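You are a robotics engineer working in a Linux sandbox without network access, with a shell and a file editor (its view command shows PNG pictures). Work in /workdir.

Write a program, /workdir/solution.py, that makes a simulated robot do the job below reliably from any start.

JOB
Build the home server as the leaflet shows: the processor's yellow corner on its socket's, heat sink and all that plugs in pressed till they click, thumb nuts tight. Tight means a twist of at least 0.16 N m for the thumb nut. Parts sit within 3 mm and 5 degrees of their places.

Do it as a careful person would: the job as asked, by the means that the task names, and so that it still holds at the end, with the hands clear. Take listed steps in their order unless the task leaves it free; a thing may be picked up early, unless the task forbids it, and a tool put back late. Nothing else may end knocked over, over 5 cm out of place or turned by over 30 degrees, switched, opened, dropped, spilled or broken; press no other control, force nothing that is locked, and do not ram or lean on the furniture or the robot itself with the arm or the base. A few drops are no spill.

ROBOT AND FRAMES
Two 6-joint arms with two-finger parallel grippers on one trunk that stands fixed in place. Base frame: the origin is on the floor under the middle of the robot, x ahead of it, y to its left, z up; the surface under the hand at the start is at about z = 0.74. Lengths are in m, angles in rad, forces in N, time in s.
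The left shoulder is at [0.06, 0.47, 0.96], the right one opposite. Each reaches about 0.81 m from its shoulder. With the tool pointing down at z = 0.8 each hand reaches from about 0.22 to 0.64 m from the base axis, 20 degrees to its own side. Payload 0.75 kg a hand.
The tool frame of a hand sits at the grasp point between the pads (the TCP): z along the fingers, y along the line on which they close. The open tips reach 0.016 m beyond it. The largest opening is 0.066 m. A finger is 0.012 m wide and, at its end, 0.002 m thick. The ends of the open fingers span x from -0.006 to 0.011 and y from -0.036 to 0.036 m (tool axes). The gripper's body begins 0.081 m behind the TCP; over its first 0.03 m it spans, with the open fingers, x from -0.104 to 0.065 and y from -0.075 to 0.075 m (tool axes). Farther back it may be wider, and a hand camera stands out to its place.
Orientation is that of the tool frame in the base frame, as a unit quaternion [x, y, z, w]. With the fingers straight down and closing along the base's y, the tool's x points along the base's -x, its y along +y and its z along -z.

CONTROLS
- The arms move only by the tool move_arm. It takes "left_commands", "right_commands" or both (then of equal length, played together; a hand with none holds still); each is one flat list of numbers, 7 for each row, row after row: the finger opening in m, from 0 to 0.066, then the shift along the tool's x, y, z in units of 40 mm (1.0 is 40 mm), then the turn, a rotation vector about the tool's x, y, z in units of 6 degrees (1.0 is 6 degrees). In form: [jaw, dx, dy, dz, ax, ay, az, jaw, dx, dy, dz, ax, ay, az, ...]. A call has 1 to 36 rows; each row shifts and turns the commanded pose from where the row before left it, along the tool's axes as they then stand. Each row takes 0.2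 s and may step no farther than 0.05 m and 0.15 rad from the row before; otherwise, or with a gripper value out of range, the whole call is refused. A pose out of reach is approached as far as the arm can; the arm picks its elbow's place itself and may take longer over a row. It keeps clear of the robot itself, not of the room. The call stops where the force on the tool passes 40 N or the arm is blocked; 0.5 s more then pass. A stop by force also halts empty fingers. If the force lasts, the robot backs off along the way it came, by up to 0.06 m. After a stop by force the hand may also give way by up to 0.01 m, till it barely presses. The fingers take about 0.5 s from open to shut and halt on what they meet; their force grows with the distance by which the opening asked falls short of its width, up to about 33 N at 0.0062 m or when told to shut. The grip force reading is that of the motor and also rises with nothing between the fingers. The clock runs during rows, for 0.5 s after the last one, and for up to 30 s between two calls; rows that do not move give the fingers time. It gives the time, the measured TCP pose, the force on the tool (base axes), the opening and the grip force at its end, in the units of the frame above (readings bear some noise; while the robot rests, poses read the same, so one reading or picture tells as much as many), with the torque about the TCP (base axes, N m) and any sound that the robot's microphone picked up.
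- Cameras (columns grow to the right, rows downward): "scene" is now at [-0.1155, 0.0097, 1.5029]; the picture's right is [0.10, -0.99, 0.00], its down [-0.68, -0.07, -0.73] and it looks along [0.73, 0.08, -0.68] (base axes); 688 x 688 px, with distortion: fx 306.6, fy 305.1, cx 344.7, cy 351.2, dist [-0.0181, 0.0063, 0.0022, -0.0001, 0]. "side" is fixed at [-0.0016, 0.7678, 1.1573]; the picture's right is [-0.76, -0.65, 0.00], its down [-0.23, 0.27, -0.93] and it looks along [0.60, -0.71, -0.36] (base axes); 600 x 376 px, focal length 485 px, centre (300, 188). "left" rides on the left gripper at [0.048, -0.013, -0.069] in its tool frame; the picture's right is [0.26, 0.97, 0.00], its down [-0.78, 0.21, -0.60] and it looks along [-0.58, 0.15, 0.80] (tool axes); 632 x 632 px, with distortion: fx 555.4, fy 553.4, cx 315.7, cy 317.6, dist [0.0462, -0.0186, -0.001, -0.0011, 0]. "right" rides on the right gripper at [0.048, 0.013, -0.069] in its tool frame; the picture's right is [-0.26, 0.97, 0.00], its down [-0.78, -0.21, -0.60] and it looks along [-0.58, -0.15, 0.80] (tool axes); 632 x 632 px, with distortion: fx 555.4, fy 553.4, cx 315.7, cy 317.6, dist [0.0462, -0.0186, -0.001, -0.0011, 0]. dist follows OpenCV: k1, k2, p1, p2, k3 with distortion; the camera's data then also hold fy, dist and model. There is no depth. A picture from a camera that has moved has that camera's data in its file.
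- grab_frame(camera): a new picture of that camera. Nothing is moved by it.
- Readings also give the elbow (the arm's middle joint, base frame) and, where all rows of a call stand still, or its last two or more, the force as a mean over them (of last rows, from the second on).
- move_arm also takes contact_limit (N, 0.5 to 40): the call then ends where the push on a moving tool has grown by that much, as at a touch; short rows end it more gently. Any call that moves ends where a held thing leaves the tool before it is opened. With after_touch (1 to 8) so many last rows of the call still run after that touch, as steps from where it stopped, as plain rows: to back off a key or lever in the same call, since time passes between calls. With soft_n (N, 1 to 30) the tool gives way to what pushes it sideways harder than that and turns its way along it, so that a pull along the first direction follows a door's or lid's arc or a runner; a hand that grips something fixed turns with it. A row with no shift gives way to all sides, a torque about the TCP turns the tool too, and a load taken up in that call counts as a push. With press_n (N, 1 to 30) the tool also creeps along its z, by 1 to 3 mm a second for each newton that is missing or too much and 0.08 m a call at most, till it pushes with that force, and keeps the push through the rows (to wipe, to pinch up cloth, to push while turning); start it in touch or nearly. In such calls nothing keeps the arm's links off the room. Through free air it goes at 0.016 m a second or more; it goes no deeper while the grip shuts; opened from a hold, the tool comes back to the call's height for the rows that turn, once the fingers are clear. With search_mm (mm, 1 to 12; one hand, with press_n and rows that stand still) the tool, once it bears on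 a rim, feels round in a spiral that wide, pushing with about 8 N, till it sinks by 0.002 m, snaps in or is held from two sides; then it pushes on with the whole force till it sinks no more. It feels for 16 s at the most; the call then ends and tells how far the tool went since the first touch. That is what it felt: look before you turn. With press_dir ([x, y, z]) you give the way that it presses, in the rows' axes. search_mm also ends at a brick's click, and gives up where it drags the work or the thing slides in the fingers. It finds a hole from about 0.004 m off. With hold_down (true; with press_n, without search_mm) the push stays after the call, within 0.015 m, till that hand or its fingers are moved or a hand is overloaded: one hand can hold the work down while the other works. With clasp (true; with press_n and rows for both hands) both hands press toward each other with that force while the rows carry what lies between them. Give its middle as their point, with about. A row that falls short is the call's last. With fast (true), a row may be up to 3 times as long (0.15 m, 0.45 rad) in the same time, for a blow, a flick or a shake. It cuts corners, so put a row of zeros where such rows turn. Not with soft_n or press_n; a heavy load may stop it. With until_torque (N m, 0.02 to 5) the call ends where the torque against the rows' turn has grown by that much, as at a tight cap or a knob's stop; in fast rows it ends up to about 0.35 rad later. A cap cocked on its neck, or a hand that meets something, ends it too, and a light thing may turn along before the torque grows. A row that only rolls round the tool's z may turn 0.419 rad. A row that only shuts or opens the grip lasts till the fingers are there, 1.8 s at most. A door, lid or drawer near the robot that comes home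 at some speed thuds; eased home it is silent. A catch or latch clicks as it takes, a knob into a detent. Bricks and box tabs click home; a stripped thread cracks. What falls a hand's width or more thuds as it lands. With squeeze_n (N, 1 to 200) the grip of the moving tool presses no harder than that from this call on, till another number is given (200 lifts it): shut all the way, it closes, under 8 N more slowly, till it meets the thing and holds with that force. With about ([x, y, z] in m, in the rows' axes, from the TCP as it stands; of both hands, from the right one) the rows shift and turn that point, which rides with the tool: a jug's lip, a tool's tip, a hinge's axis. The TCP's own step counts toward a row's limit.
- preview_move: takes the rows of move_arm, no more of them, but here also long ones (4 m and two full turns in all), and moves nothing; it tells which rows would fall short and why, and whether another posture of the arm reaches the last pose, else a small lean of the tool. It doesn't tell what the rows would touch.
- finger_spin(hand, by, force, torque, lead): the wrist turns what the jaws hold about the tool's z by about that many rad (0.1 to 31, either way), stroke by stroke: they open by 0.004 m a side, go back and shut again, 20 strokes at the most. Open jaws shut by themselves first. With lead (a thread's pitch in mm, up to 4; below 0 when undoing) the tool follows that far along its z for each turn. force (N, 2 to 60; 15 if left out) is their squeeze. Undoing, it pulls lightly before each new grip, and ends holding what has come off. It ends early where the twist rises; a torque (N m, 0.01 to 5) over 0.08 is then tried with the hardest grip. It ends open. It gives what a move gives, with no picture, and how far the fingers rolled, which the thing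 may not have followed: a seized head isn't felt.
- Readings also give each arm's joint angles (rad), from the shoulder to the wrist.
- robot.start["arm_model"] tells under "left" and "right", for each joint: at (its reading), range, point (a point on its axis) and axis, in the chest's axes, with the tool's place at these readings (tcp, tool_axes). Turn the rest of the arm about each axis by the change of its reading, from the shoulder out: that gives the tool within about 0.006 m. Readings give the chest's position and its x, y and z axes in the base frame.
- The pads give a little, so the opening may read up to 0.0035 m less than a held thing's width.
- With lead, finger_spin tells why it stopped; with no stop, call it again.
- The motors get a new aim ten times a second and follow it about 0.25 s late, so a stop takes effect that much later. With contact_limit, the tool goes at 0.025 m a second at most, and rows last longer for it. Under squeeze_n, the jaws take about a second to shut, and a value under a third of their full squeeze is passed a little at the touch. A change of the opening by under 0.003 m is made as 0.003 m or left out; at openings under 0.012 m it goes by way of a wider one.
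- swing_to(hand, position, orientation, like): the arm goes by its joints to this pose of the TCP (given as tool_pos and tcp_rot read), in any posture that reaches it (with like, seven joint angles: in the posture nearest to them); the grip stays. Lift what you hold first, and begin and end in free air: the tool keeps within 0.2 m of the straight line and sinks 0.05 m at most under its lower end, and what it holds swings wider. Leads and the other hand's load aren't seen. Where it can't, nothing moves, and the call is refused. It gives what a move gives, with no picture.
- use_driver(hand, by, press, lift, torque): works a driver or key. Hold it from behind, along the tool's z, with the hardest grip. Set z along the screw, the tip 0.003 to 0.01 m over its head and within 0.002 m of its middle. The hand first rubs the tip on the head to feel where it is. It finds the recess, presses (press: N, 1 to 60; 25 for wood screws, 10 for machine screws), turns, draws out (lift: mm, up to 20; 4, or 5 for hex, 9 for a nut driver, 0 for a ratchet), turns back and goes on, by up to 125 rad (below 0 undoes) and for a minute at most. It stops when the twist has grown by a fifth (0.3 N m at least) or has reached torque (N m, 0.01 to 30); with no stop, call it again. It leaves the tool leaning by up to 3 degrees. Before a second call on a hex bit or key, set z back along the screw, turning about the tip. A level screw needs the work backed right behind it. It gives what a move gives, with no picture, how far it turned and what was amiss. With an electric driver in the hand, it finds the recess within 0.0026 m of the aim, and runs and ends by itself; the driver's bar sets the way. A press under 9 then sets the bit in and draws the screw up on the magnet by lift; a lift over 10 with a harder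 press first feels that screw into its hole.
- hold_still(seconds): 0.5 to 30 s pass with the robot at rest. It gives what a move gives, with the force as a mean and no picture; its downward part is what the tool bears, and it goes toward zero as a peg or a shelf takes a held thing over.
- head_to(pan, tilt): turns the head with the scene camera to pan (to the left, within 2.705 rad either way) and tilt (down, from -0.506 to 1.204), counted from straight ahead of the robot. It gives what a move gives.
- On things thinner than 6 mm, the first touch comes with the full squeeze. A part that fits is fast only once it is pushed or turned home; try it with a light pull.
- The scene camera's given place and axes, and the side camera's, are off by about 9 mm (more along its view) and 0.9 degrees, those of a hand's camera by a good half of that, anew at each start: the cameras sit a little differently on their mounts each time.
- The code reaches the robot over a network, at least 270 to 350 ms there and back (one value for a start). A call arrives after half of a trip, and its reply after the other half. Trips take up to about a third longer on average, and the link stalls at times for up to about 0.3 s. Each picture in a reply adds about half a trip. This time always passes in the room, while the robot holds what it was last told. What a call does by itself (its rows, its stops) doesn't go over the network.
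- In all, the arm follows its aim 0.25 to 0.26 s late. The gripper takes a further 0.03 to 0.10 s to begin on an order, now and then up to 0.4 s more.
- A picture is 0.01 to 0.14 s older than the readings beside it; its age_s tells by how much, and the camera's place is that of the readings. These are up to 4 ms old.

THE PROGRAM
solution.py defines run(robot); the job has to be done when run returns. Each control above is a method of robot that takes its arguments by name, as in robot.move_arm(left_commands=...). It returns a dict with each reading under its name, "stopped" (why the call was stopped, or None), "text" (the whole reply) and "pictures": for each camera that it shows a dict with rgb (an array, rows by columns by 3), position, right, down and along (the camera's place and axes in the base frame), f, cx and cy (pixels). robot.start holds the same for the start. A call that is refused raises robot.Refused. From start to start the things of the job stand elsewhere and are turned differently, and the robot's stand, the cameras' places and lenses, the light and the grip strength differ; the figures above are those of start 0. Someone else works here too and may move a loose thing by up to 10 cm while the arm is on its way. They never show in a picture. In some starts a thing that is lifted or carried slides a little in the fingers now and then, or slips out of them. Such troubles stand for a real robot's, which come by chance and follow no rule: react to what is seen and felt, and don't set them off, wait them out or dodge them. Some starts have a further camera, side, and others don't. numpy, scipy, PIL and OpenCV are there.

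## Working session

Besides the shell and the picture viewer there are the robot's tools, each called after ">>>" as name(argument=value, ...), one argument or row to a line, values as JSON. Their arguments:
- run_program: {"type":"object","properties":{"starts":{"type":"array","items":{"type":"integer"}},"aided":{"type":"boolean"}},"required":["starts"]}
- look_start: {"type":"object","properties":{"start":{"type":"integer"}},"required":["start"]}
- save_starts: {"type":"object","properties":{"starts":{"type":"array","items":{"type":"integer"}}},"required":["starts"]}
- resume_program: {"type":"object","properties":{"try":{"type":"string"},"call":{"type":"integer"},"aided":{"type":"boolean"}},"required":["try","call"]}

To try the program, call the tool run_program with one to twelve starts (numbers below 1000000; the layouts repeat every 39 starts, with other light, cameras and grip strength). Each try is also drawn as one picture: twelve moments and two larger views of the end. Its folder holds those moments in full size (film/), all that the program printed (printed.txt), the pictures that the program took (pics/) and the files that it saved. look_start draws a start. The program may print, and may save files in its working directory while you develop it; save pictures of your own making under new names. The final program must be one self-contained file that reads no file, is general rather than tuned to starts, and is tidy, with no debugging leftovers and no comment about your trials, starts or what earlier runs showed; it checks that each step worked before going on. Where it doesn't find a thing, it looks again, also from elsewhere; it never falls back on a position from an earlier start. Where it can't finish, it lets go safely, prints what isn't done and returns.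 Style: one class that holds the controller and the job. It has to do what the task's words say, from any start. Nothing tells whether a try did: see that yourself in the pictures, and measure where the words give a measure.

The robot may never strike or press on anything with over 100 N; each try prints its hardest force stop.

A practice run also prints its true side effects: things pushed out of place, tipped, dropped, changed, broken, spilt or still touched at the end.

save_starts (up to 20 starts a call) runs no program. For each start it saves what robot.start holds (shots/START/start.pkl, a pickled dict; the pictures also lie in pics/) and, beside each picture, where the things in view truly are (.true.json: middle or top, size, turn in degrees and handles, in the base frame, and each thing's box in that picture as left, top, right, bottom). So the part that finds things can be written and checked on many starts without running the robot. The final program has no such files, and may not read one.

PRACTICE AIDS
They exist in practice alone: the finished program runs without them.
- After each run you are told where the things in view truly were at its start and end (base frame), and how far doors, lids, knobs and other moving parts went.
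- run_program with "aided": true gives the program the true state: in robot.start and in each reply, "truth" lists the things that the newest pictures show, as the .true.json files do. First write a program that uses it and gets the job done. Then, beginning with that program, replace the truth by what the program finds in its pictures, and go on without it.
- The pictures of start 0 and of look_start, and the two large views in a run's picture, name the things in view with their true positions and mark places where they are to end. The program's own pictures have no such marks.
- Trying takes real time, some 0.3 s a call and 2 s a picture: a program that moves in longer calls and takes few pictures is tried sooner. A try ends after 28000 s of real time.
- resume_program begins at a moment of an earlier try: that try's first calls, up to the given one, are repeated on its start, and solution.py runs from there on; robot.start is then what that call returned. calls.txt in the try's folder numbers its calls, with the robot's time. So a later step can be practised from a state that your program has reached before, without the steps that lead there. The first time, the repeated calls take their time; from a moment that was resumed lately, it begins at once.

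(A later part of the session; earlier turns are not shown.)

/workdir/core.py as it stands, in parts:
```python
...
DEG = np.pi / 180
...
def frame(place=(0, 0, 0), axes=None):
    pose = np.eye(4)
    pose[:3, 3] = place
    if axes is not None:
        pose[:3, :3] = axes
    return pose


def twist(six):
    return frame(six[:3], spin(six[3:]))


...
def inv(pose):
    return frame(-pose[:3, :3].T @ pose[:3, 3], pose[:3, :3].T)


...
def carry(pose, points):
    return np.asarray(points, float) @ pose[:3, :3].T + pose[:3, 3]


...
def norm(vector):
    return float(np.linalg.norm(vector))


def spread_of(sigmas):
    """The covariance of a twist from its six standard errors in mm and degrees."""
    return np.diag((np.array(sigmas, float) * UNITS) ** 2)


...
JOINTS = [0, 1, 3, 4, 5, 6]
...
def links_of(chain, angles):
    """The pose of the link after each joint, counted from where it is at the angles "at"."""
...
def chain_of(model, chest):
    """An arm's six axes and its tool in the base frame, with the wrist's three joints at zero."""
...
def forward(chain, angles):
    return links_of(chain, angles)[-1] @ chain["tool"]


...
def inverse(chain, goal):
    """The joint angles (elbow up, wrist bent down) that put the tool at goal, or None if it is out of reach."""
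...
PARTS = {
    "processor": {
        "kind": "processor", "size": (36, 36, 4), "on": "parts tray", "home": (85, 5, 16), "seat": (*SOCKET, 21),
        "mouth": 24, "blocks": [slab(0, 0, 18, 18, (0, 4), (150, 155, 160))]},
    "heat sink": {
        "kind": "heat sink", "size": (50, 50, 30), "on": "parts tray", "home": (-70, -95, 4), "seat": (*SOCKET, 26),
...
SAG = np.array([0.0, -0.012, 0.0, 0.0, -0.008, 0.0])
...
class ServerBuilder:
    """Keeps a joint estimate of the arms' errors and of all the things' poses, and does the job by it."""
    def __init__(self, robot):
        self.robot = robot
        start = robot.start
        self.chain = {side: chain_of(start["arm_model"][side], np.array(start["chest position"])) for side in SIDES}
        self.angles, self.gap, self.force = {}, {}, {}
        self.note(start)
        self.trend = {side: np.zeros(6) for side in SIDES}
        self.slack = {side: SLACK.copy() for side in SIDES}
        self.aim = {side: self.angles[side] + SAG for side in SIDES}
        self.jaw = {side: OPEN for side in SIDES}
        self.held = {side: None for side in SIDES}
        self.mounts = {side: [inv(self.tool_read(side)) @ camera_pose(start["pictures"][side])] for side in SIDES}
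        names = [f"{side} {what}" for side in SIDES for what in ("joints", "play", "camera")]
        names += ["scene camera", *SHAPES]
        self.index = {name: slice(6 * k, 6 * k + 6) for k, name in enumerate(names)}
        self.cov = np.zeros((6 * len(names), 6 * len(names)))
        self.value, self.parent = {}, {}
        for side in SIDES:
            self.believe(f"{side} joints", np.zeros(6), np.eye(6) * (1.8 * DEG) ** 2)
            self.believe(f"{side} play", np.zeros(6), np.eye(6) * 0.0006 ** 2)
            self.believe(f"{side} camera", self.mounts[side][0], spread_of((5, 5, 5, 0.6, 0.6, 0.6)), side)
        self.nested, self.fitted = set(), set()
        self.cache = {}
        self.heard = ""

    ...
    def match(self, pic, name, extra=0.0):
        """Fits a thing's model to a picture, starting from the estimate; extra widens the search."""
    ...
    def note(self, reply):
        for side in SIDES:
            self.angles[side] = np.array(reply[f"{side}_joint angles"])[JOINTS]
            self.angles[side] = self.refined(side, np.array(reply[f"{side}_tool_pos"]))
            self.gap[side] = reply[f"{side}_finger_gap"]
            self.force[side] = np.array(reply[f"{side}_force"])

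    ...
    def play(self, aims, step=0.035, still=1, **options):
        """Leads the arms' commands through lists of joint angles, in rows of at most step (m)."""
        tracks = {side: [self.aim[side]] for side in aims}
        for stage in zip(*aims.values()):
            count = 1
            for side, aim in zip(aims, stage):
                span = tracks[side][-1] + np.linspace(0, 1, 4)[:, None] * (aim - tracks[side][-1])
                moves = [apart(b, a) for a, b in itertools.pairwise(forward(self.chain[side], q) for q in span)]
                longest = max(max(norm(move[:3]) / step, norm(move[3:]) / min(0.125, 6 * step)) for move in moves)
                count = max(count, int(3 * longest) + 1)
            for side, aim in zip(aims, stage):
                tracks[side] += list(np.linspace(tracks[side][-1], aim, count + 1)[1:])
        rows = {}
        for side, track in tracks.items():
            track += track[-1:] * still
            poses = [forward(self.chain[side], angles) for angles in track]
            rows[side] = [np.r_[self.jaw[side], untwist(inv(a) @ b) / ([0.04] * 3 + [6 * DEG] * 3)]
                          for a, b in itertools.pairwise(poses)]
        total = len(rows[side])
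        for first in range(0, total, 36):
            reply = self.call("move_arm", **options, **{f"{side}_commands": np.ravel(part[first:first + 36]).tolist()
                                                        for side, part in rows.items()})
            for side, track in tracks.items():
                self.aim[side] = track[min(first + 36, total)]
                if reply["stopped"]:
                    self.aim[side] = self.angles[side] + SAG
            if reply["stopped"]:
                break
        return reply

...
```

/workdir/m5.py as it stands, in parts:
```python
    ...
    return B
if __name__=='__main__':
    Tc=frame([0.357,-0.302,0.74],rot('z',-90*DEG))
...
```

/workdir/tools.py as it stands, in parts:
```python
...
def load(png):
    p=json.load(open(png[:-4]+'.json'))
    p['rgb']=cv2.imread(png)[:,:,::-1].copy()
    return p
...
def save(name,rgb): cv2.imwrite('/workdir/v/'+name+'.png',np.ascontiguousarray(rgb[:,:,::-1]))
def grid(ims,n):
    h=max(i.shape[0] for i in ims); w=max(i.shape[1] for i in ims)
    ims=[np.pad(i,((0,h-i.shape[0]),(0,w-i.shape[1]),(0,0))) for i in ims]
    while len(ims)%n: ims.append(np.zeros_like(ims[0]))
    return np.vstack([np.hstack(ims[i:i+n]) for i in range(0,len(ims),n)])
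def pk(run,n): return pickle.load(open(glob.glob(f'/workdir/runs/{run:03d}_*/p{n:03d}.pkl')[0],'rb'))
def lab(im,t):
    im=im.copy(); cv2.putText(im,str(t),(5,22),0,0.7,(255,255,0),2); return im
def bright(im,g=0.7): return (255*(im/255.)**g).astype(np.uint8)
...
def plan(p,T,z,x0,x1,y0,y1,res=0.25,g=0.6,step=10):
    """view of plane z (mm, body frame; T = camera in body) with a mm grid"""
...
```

>>> resume_program(
  try="011_start7",
  call=84,
  aided=true,
)

```text
start 7: the program ran to its end; ended at 392 s after 84 calls; force stops 0; side effects: none; picture: runs/012_start7/film.png
truly, at the start (base frame, m): server chassis middle [0.443, 0.079, 0.81], turned -78.0 degrees; processor middle [0.429, 0.278, 0.758], turned -91.0 degrees; spacer tube middle [0.551, -0.117, 0.803], turned -88.0 degrees; spacer tube middle [0.553, -0.177, 0.803], turned -88.0 degrees; spacer tube middle [0.554, -0.237, 0.803], turned -88.0 degrees; spacer tube middle [0.556, -0.297, 0.803], turned -88.0 degrees; clear cover middle [0.405, -0.211, 0.771], turned -88.0 degrees; heat sink middle [0.331, 0.435, 0.759], turned -91.0 degrees; memory module middle [0.431, 0.458, 0.762], turned -91.0 degrees; memory module middle [0.431, 0.418, 0.762], turned -91.0 degrees; boot stick middle [0.524, 0.277, 0.765], turned -91.0 degrees; network card middle [0.43, 0.378, 0.775], turned -91.0 degrees; controller card middle [0.429, 0.338, 0.777], turned -91.0 degrees; red drive middle [0.525, 0.377, 0.797], turned -91.0 degrees; yellow drive middle [0.526, 0.457, 0.797], turned -91.0 degrees; blue drive middle [0.524, 0.337, 0.797], turned -91.0 degrees
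truly, at the end (base frame, m): server chassis middle [0.443, 0.079, 0.81], turned -78.0 degrees; processor middle [0.393, 0.121, 0.763], turned -78.0 degrees; spacer tube middle [0.551, -0.117, 0.803], turned -88.0 degrees; spacer tube middle [0.553, -0.177, 0.803], turned -88.0 degrees; spacer tube middle [0.554, -0.237, 0.803], turned -88.0 degrees; spacer tube middle [0.556, -0.297, 0.803], turned -88.0 degrees; clear cover middle [0.405, -0.211, 0.771], turned -88.0 degrees; heat sink middle [0.393, 0.122, 0.781], turned -78.0 degrees; memory module middle [0.316, 0.603, 0.742], turned 105.0 degrees; memory module middle [0.43, 0.418, 0.762], turned -91.0 degrees; boot stick middle [0.27, 0.579, 0.749], turned 75.0 degrees; network card middle [0.301, 0.613, 0.747], turned 104.0 degrees; controller card middle [0.429, 0.338, 0.777], turned -91.0 degrees; red drive middle [0.398, 0.594, 0.775], turned -92.0 degrees; yellow drive middle [0.526, 0.457, 0.797], turned -91.0 degrees; blue drive middle [0.524, 0.337, 0.797], turned -91.0 degrees
  0.3  0.3 -0.1] sd [0.3 0.1 0.1 0.1 0.2 0.4]
[126 t277 r58]  pic 32 left  network card share 0.56 count 49 move [ 0.1  0.1  0.0  0.1 -0.0  0.3] sd [0.1 0.1 0.8 0.1 0.1 0.2]
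[128 t279 r59]  pic 33 right network card share 0.44 count 67 move [-0.8  1.7 -1.0  0.8  0.3 -0.4] sd [0.1 0.3 0.1 0.1 0.1 0.1]
[131 t294 r66] == boot stick merit 1.23 grip [ 2.1 -0.0 41.4] [-0.3  0.  -1. ] [ 1.  -0.  -0.3]
[133 t301 r69]  pic 34 left  parts tray share 0.52 count 92 move [-0.3 -0.4 -0.4 -0.0  0.0  0.3] sd [0.1 0.1 0.1 0.1 0.1 0.1]
[133 t301 r69]  pic 34 left  boot stick share 0.32 count 26 move [ 0.8  0.5 -0.3  0.2  0.1  0.0] sd [0.2 0.1 0.3 0.2 0.2 0.4]
[135 t305 r71]  settle 2 [  1.4   0.8 -11.0   0.1  -0.1   0.9] -> [ 0.3 -0.7  3.0 -0.2  0.1  0.2]
[137 t308 r71]  settle 1 [-1.4  2.3 -3.5  0.6  0.5 -0.0] -> [ 0.1 -0.3 -0.2 -0.2 -0.0  0.1]
[139 t312 r73] picked F [ 4.1 -3.5 -5.7] gap 16.7 
[141 t318 r77]  pic 35 left  boot stick share 0.71 count 38 move [-2.2 -0.1 -2.1 -0.1 -1.4  0.3] sd [0.2 0.1 0.3 0.3 0.3 0.4]
[143 t323 r81]  pic 36 right boot stick share 0.33 count 22 move [ 0.8 -0.2  1.4 -0.1 -0.0 -0.3] sd [0.6 0.1 0.2 0.3 0.3 0.4]
[145 t328 r84]  pic 37 left  boot stick share 0.61 count 31 move [ 0.1  0.1  0.3 -0.1  0.1 -0.1] sd [0.2 0.1 0.2 0.3 0.3 0.4]
[147 t330 r85]  pic 38 right boot stick share 0.48 count 23 move [ 1.4 -1.2  0.7  0.3  0.3 -0.5] sd [0.2 0.7 0.2 0.3 0.2 0.3]
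[150 t343 r91] == red drive merit 1.55 grip [ 0.0  3.0 99.0] [ 0.  0. -1.] [-0. -1.  0.]
[152 t349 r94]  pic 39 left  parts tray share 0.58 count 132 move [ 0.2 -0.3  0.6 -0.2 -0.1 -0.2] sd [0.1 0.1 0.1 0.0 0.0 0.0]
[152 t349 r94]  pic 39 left  red drive share 0.63 count 62 move [-0.0  0.1 -0.4 -0.1  0.0 -0.0] sd [0.3 0.3 0.2 0.2 0.2 0.1]
[153 t352 r95]  settle 1 [ -0.7  -1.8 -10.2  -0.4   0.2  -0.1] -> [ 0.8 -0.1  1.6 -0.0 -0.5 -0.2]
[155 t355 r96]  settle 1 [-1.2 -0.7 -2.6 -0.2  0.0 -0.1] -> [ 0.8  0.5  0.2  0.1 -0.5 -0.1]
[157 t359 r98] picked F [-0.1  0.6 -6.9] gap 5.9 
[159 t365 r102]  pic 40 left  red drive share 0.54 count 44 move [-0.6 -4.5 -0.0 -2.1  0.4  0.2] sd [0.1 0.7 0.4 0.4 0.1 0.2]
[161 t371 r105]  pic 41 right red drive share 0.25 count 54 move [ 1.3  2.8 -1.1  1.2  0.0 -0.8] sd [0.3 0.1 0.1 0.1 0.1 0.2]
[163 t375 r108]  pic 42 left  red drive share 0.45 count 39 move [ 0.2 -0.2 -0.2 -0.1 -0.1 -0.1] sd [0.1 0.6 0.3 0.3 0.1 0.2]
[165 t377 r110]  pic 43 right red drive share 0.21 count 42 move [-0.5  1.1  0.7  0.5 -0.1 -0.9] sd [0.2 0.4 0.2 0.2 0.1 0.1]
[168 t392 r116] end
```

```bash
cd /workdir && grep -E "right|risk|==" runs/012_start7/printed.txt | cut -c1-120; python3 -c "
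from tools import *
save('a',grid([lab(bright(pk(12,n)[0]['rgb'],0.55),n) for n in (27,29,33,36,41,43)],3))"
```

```text
[87 t174 r3]  pic 20 right chassis share 0.73 count 590 move [ 0.4 -0.4  0.1  0.0 -0.1 -0.0] sd [0.0 0.0 0.1 0.0 0.0 0.0
[89 t177 r5]  pic 21 right chassis share 0.74 count 637 move [ 0.6 -0.4  0.1 -0.1 -0.1  0.0] sd [0.0 0.1 0.1 0.0 0.0 0.0
[91 t181 r7]  pic 22 right chassis share 0.77 count 330 move [ 0.3 -0.2  0.3 -0.1 -0.2 -0.0] sd [0.1 0.1 0.1 0.0 0.0 0.0
[93 t184 r9]  pic 23 right chassis share 0.76 count 489 move [ 0.1 -0.7 -0.2 -0.1  0.0 -0.0] sd [0.0 0.1 0.1 0.0 0.0 0.0
[94 t189 r12] == first memory module merit 1.58 grip [ 0.0  3.0 34.0] [ 0.  0. -1.] [-0. -1.  0.]
[106 t216 r26]  pic 26 right first memory module share 0.39 count 63 move [-1.7  1.3 -1.2  1.1  0.3 -0.1] sd [0.3 0.1 0.
[110 t222 r31]  pic 28 right first memory module share 0.55 count 74 move [-0.4  2.3 -2.3  1.8  0.1 -0.3] sd [0.2 0.4 0.
[113 t238 r38] == network card merit 1.42 grip [ 0.0  3.0 54.0] [ 0.  0. -1.] [-0.  1.  0.]
[123 t266 r52]  pic 31 right network card share 0.38 count 68 move [-0.9  1.5 -0.2  0.3  0.3 -0.1] sd [0.3 0.1 0.1 0.1 0
[128 t279 r59]  pic 33 right network card share 0.44 count 67 move [-0.8  1.7 -1.0  0.8  0.3 -0.4] sd [0.1 0.3 0.1 0.1 0
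[131 t294 r66] == boot stick merit 1.23 grip [ 2.1 -0.0 41.4] [-0.3  0.  -1. ] [ 1.  -0.  -0.3]
[143 t323 r81]  pic 36 right boot stick share 0.33 count 22 move [ 0.8 -0.2  1.4 -0.1 -0.0 -0.3] sd [0.6 0.1 0.2 0.3 0.3
[147 t330 r85]  pic 38 right boot stick share 0.48 count 23 move [ 1.4 -1.2  0.7  0.3  0.3 -0.5] sd [0.2 0.7 0.2 0.3 0.2
[150 t343 r91] == red drive merit 1.55 grip [ 0.0  3.0 99.0] [ 0.  0. -1.] [-0. -1.  0.]
[161 t371 r105]  pic 41 right red drive share 0.25 count 54 move [ 1.3  2.8 -1.1  1.2  0.0 -0.8] sd [0.3 0.1 0.1 0.1 0.1
[165 t377 r110]  pic 43 right red drive share 0.21 count 42 move [-0.5  1.1  0.7  0.5 -0.1 -0.9] sd [0.2 0.4 0.2 0.2 0.1
```

View /workdir/v/a.png

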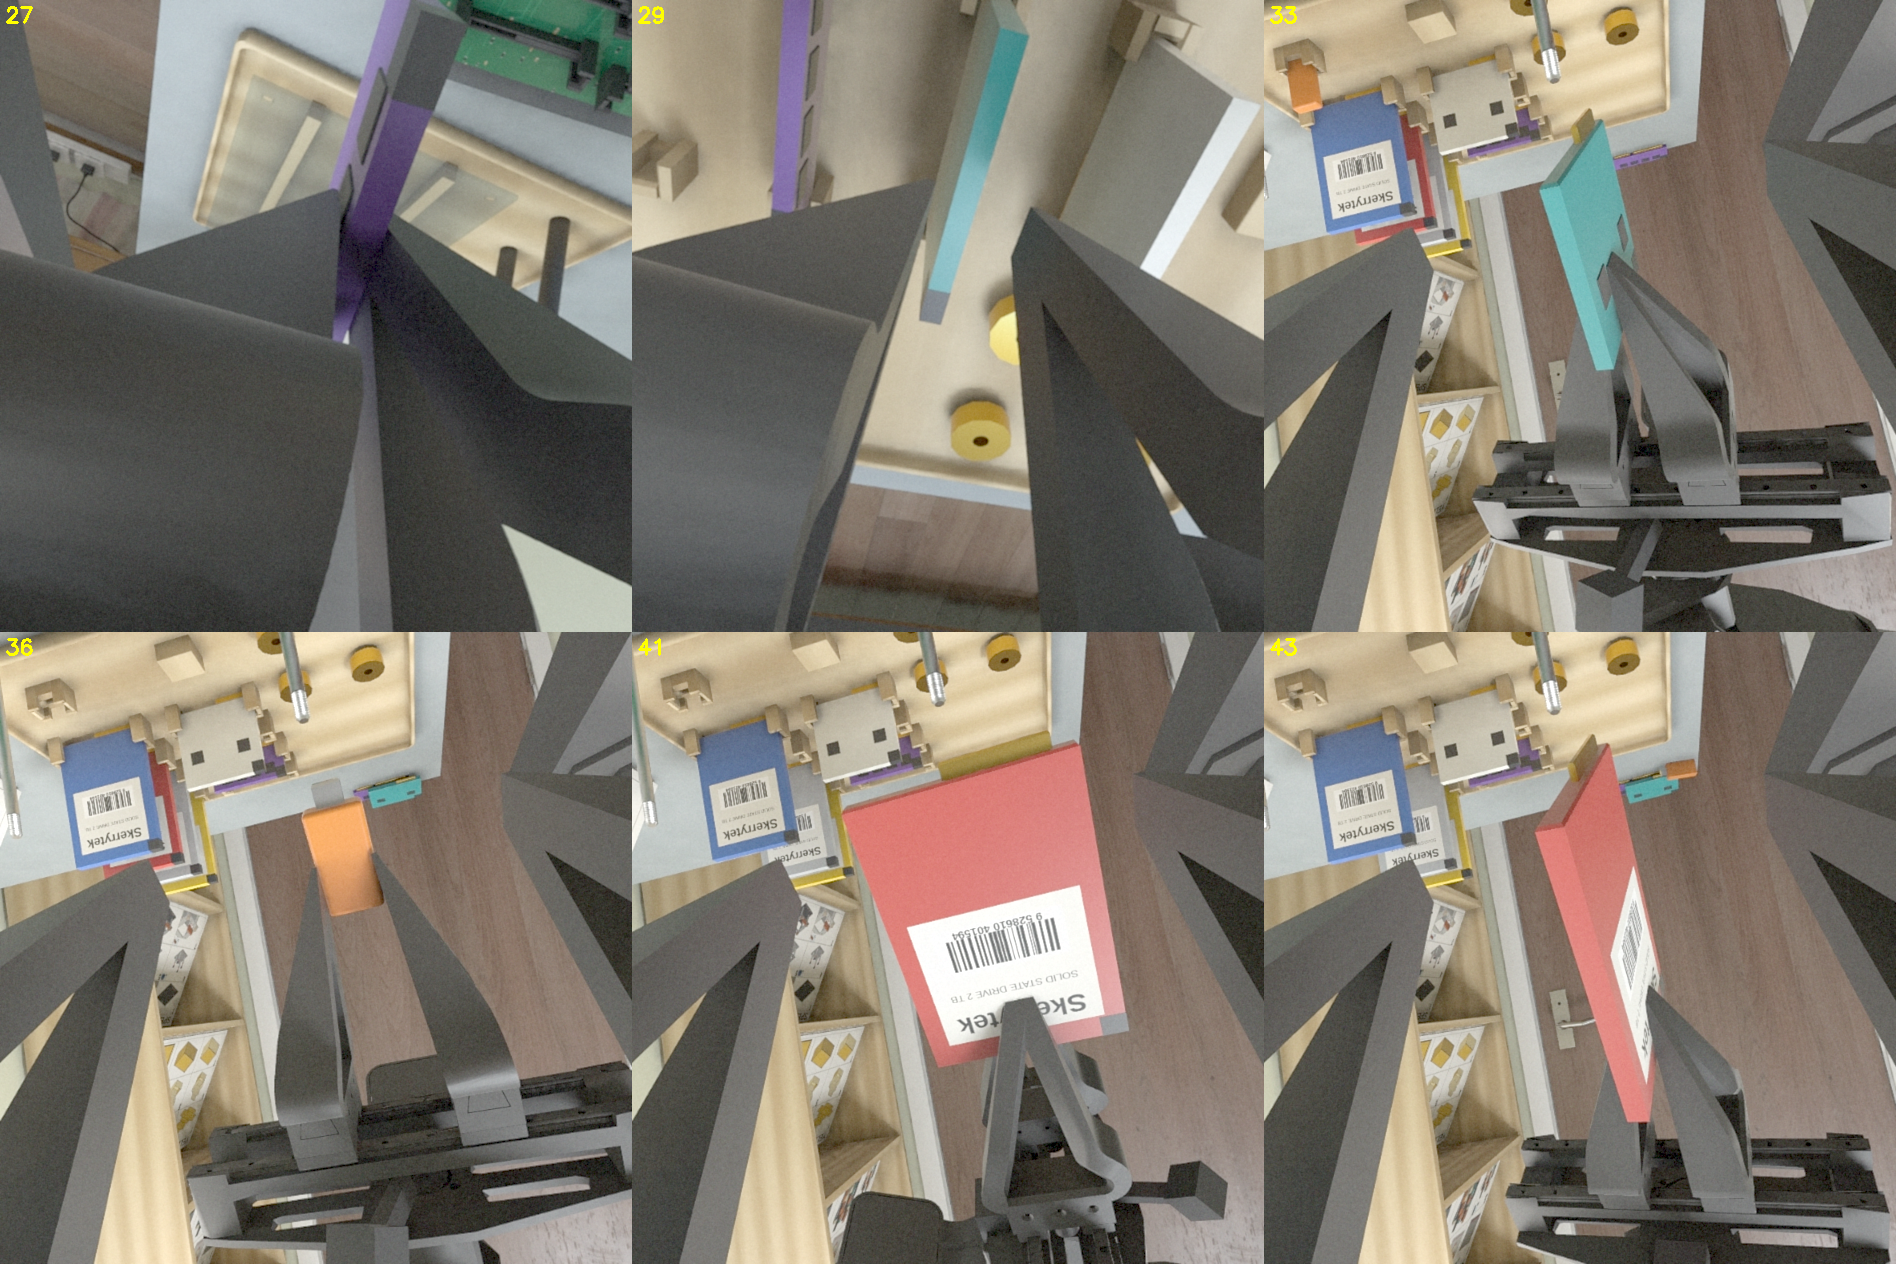

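```bash
cd /workdir && cat >> tools.py <<'EOF'
def restore(run,n):
    import core
    pic,st,T=pk(run,n); d=core.ServerBuilder.__new__(core.ServerBuilder); d.__dict__.update(st); d.cache={}
    return d,pic,T
EOF
cat > g1.py <<'EOF'
from tools import *
from core import *
ims=[]
for n,name in ((26,'first memory module'),(31,'network card'),(41,'red drive'),(36,'boot stick')):
    d,p,T=restore(12,n)
    f=d.match(p,name,spread_of((2,2,2,1,1,1)))
    C=inv(f['pose']); sgn=np.sign(C[0,3])
    # face plane: picture x = part Y, picture y = part Z
    M=np.eye(4); M[:3,:3]=np.array([[0,1,0],[0,0,1],[1,0,0]])
    th=PARTS[name]['size'][0]/2
    for z in (sgn*th,0):
        ims.append(lab(plan(p,M@C,z,-42,42,-8,42,0.125,0.5,5),'%s %.1f'%(name,z)))
save('a',grid(ims,2))
ims=[]
for n,z,box in ((20,22,(-5,80,-85,5)),(20,32,(-5,80,-85,5)),(21,22,(-5,85,0,85)),(21,52,(-5,85,0,85)),(22,24,(-95,-30,10,75)),(23,22,(-5,85,0,85))):
    d,p,T=restore(12,n); f=d.match(p,'chassis'); ims.append(lab(plan(p,inv(f['pose']),z,*box,0.14,0.4,5),'%d z%d'%(n,z)))
save('b',grid(ims,3))
EOF
python3 g1.py
```

```text
(no output)
```

View /workdir/v/a.png

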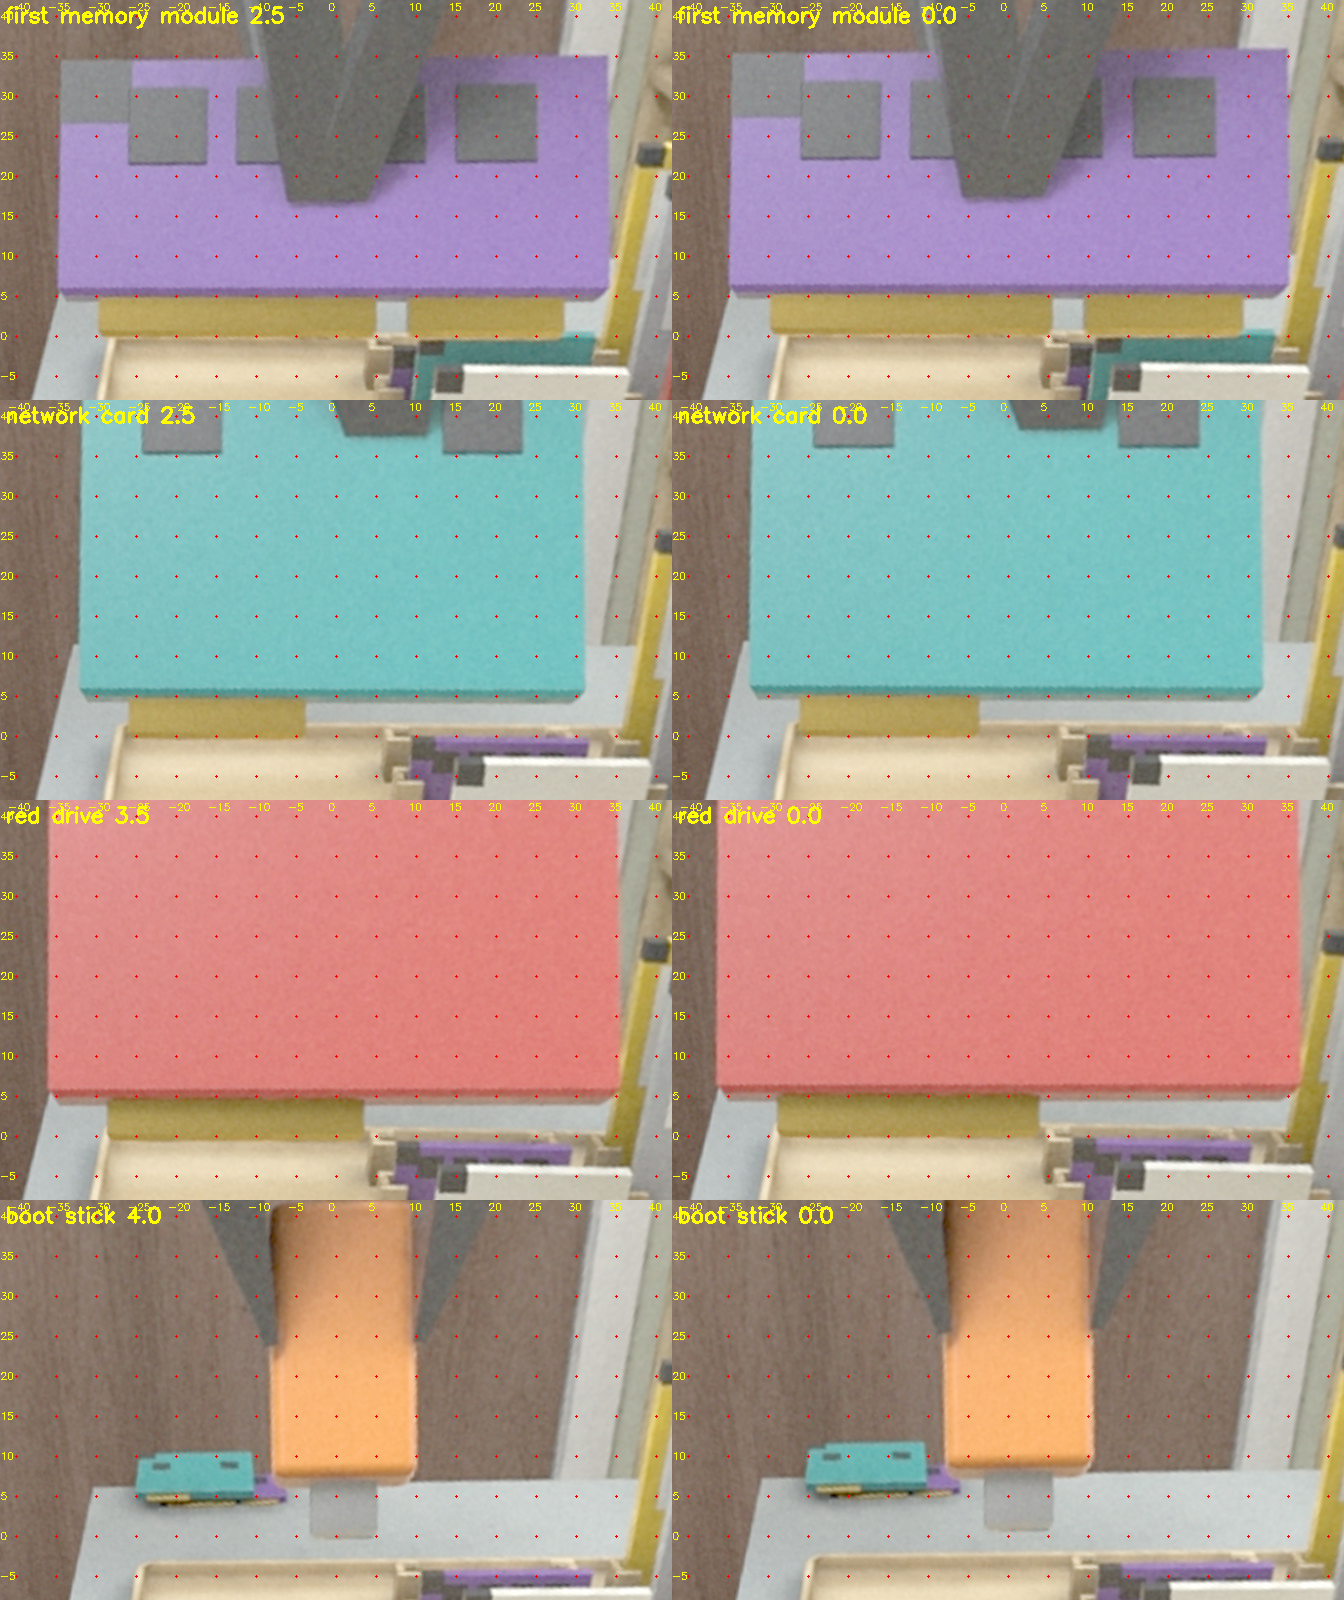

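View /workdir/v/b.png

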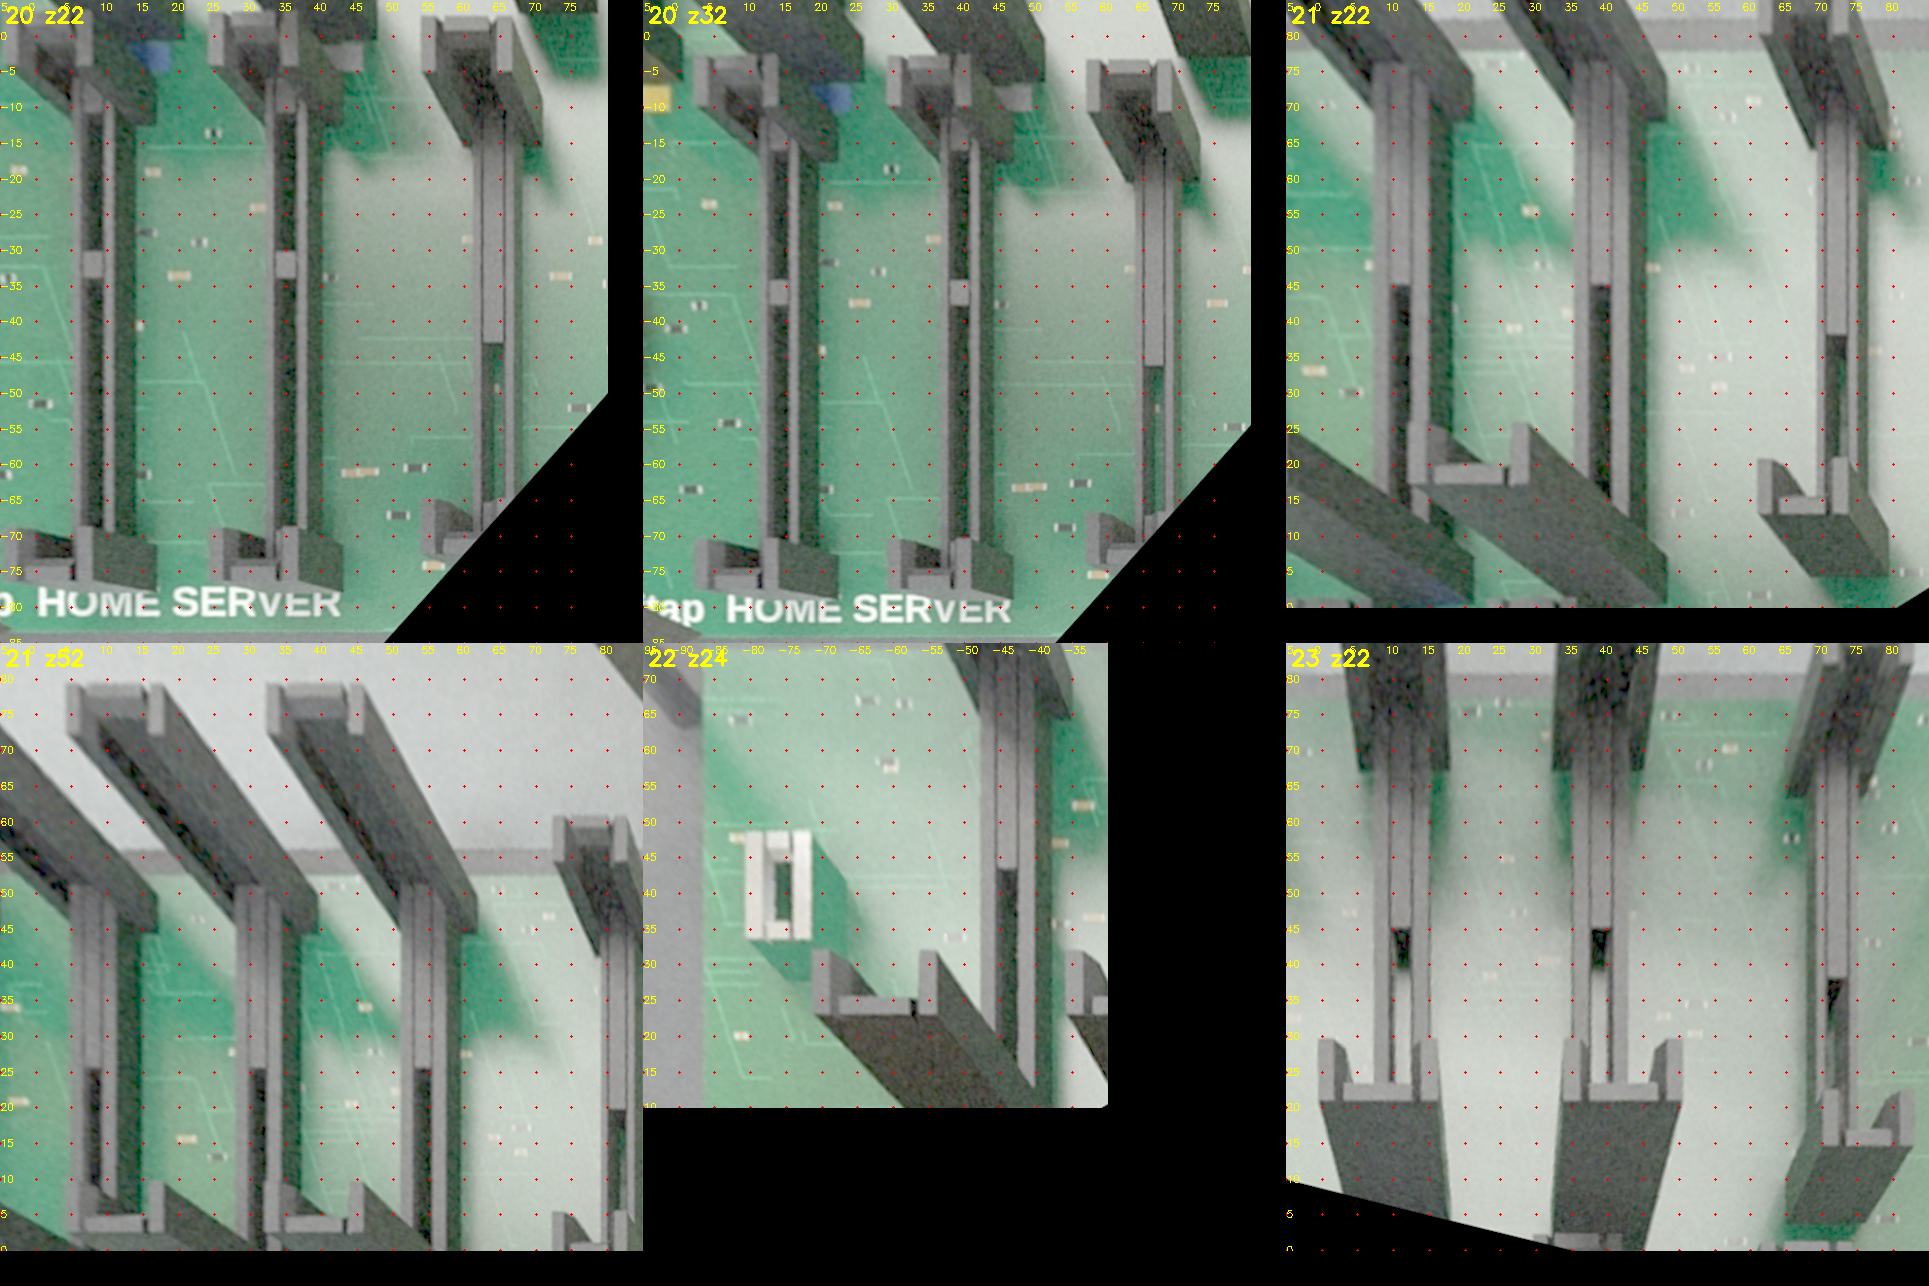

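```bash
cd /workdir && cat > k3.py <<'EOF'
from core import *
import pickle,sys
import matplotlib; matplotlib.use('Agg'); import matplotlib.pyplot as plt
np.set_printoptions(suppress=True,precision=1,linewidth=200)
def data(logs,start,side):
    st=pickle.load(open(f'shots/{start}/start.pkl','rb'))
    ch=chain_of(st['arm_model'][side],np.array(st['chest position']))
    q0=np.array(st[f'{side}_joint angles'])[JOINTS]
    T=frame(st[f'{side}_tool_pos'],Rotation.from_quat(st[f'{side}_tcp_rot']).as_matrix()); T=forward(ch,q0+SAG); out=[]; last=q0
    for i,(k,a,r) in enumerate(logs):
        if k!='move_arm': continue
        if a.get('press_n') or r['stopped']: break
        rows=a.get(f'{side}_commands')
        if rows is None: continue
        for row in np.reshape(rows,(-1,7)): T=T@twist(row[1:]*([0.04]*3+[6*DEG]*3))
        aim=inverse(ch,T); q=np.array(r[f'{side}_joint angles'])[JOINTS]
        if aim is not None:
            L=links_of(ch,q); el=carry(L[1],ch['point'][2])-ch['point'][1]; wr=carry(L[3],ch['point'][4])-ch['point'][1]; tc=forward(ch,q)[:3,3]-ch['point'][1]
            u=wr[:2]/norm(wr[:2])
            out.append(np.r_[i+1,aim-q,q-last,el[:2]@u,wr[:2]@u,tc[:2]@u,r[f'{side}_finger_gap'],r[f'{side}_force']])
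        last=q
    return np.array(out)
if __name__=='__main__':
    a=pickle.load(open('runs/011_start7/log.pkl','rb')); b=pickle.load(open('runs/012_start7/log.pkl','rb'))
    D=np.r_[data(a[:134],7,'left'),data(a[:84]+b,7,'left')]
    D=D[np.abs(D[:,19])<13]
    fig,ax=plt.subplots(2,3,figsize=(16,9))
    for j in range(6):
        x=D[:,14] if j!=2 else D[:,14]-D[:,13]
        if j==4: x=D[:,15]-D[:,14]
        mv=D[:,7+j]; A=ax[j//3,j%3]
        for m,c in ((np.abs(mv)<0.0015,'0.7'),((mv>=0.0015)&(mv<0.02),'orange'),(mv>=0.02,'r'),((mv<=-0.0015)&(mv>-0.02),'c'),(mv<=-0.02,'b')): A.plot(x[m],D[m,1+j]*1000,'.',color=c)
        A.set_title(str(j)); A.grid()
    plt.tight_layout(); plt.savefig('v/a.png',dpi=90)
EOF
python3 k3.py
```

```text
Traceback (most recent call last):
  File "/workdir/k3.py", line 3, in <module>
    import matplotlib; matplotlib.use('Agg'); import matplotlib.pyplot as plt
    ^^^^^^^^^^^^^^^^^
ModuleNotFoundError: No module named 'matplotlib'
```

View /workdir/v/a.png

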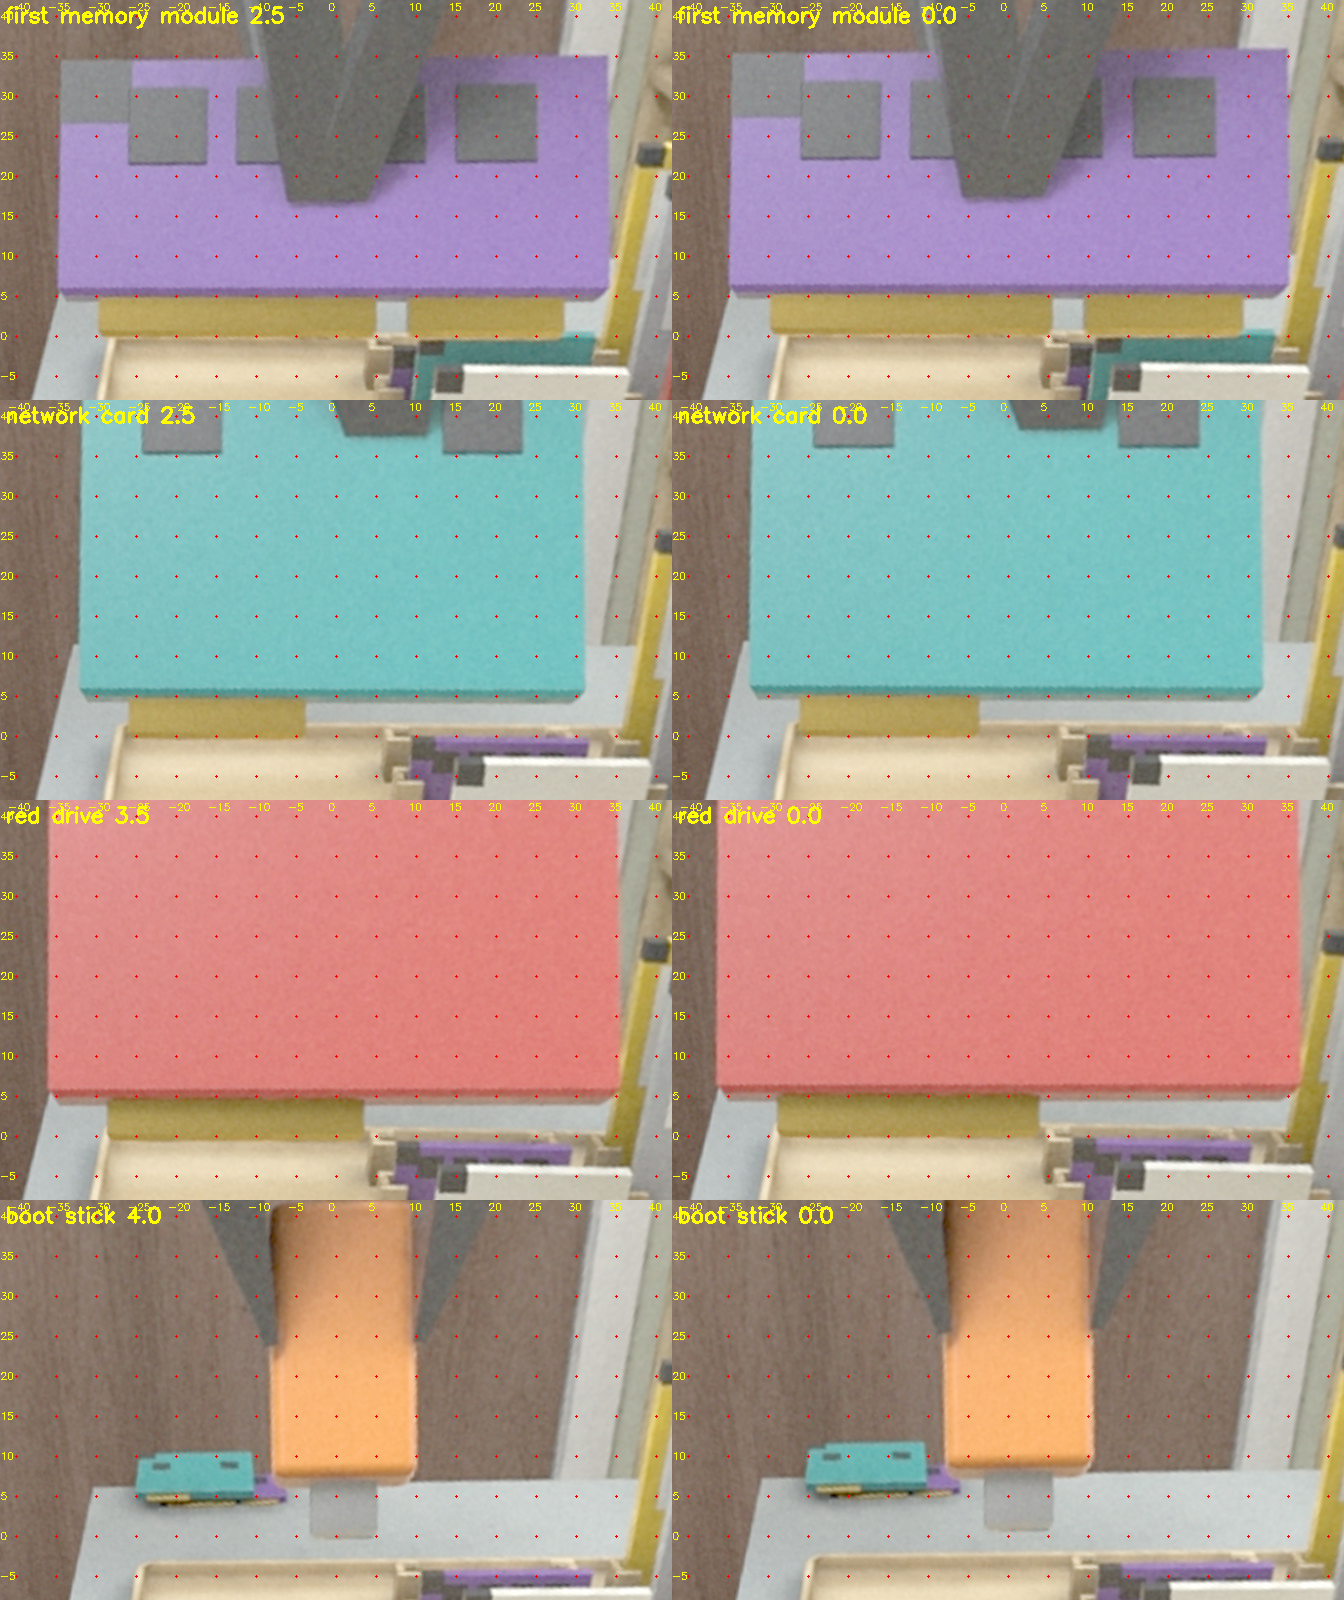

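```bash
cd /workdir && cat >> tools.py <<'EOF'
def scatter(sets,title='',w=520,h=380):
    im=np.full((h,w,3),255,np.uint8); X=np.concatenate([s[0] for s in sets]); Y=np.concatenate([s[1] for s in sets])
    x0,x1,y0,y1=X.min(),X.max()+1e-9,Y.min(),Y.max()+1e-9
    px=lambda x:int(45+(x-x0)/(x1-x0)*(w-60)); py=lambda y:int(h-25-(y-y0)/(y1-y0)*(h-50))
    for v in np.linspace(x0,x1,6): cv2.line(im,(px(v),0),(px(v),h),(220,)*3); cv2.putText(im,'%.3g'%v,(px(v)-15,h-8),0,0.4,(0,0,0))
    for v in np.linspace(y0,y1,6): cv2.line(im,(0,py(v)),(w,py(v)),(220,)*3); cv2.putText(im,'%.3g'%v,(2,py(v)),0,0.4,(0,0,0))
    for xs,ys,c in sets:
        for x,y in zip(xs,ys): cv2.circle(im,(px(x),py(y)),3,c,-1)
    cv2.putText(im,title,(w//2,15),0,0.5,(0,0,0)); return im
EOF
python3 - <<'EOF'
s=open('/workdir/k3.py').read()
s=s.replace("import matplotlib; matplotlib.use('Agg'); import matplotlib.pyplot as plt","from tools import *")
s=s[:s.index("    fig,ax")]+'''    ims=[]
    for j in range(6):
        x=D[:,14] if j!=2 else D[:,14]-D[:,13]
        if j==4: x=D[:,15]-D[:,14]
        mv=D[:,7+j]
        ims.append(scatter([(x[m],D[m,1+j]*1000,c) for m,c in ((np.abs(mv)<0.0015,(190,)*3),((mv>=0.0015)&(mv<0.02),(255,160,0)),(mv>=0.02,(255,0,0)),((mv<=-0.0015)&(mv>-0.02),(0,200,200)),(mv<=-0.02,(0,0,255)))],str(j)))
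    save('a',grid(ims,3))
'''
open('/workdir/k3.py','w').write(s)
EOF
python3 k3.py
```

```text
(no output)
```

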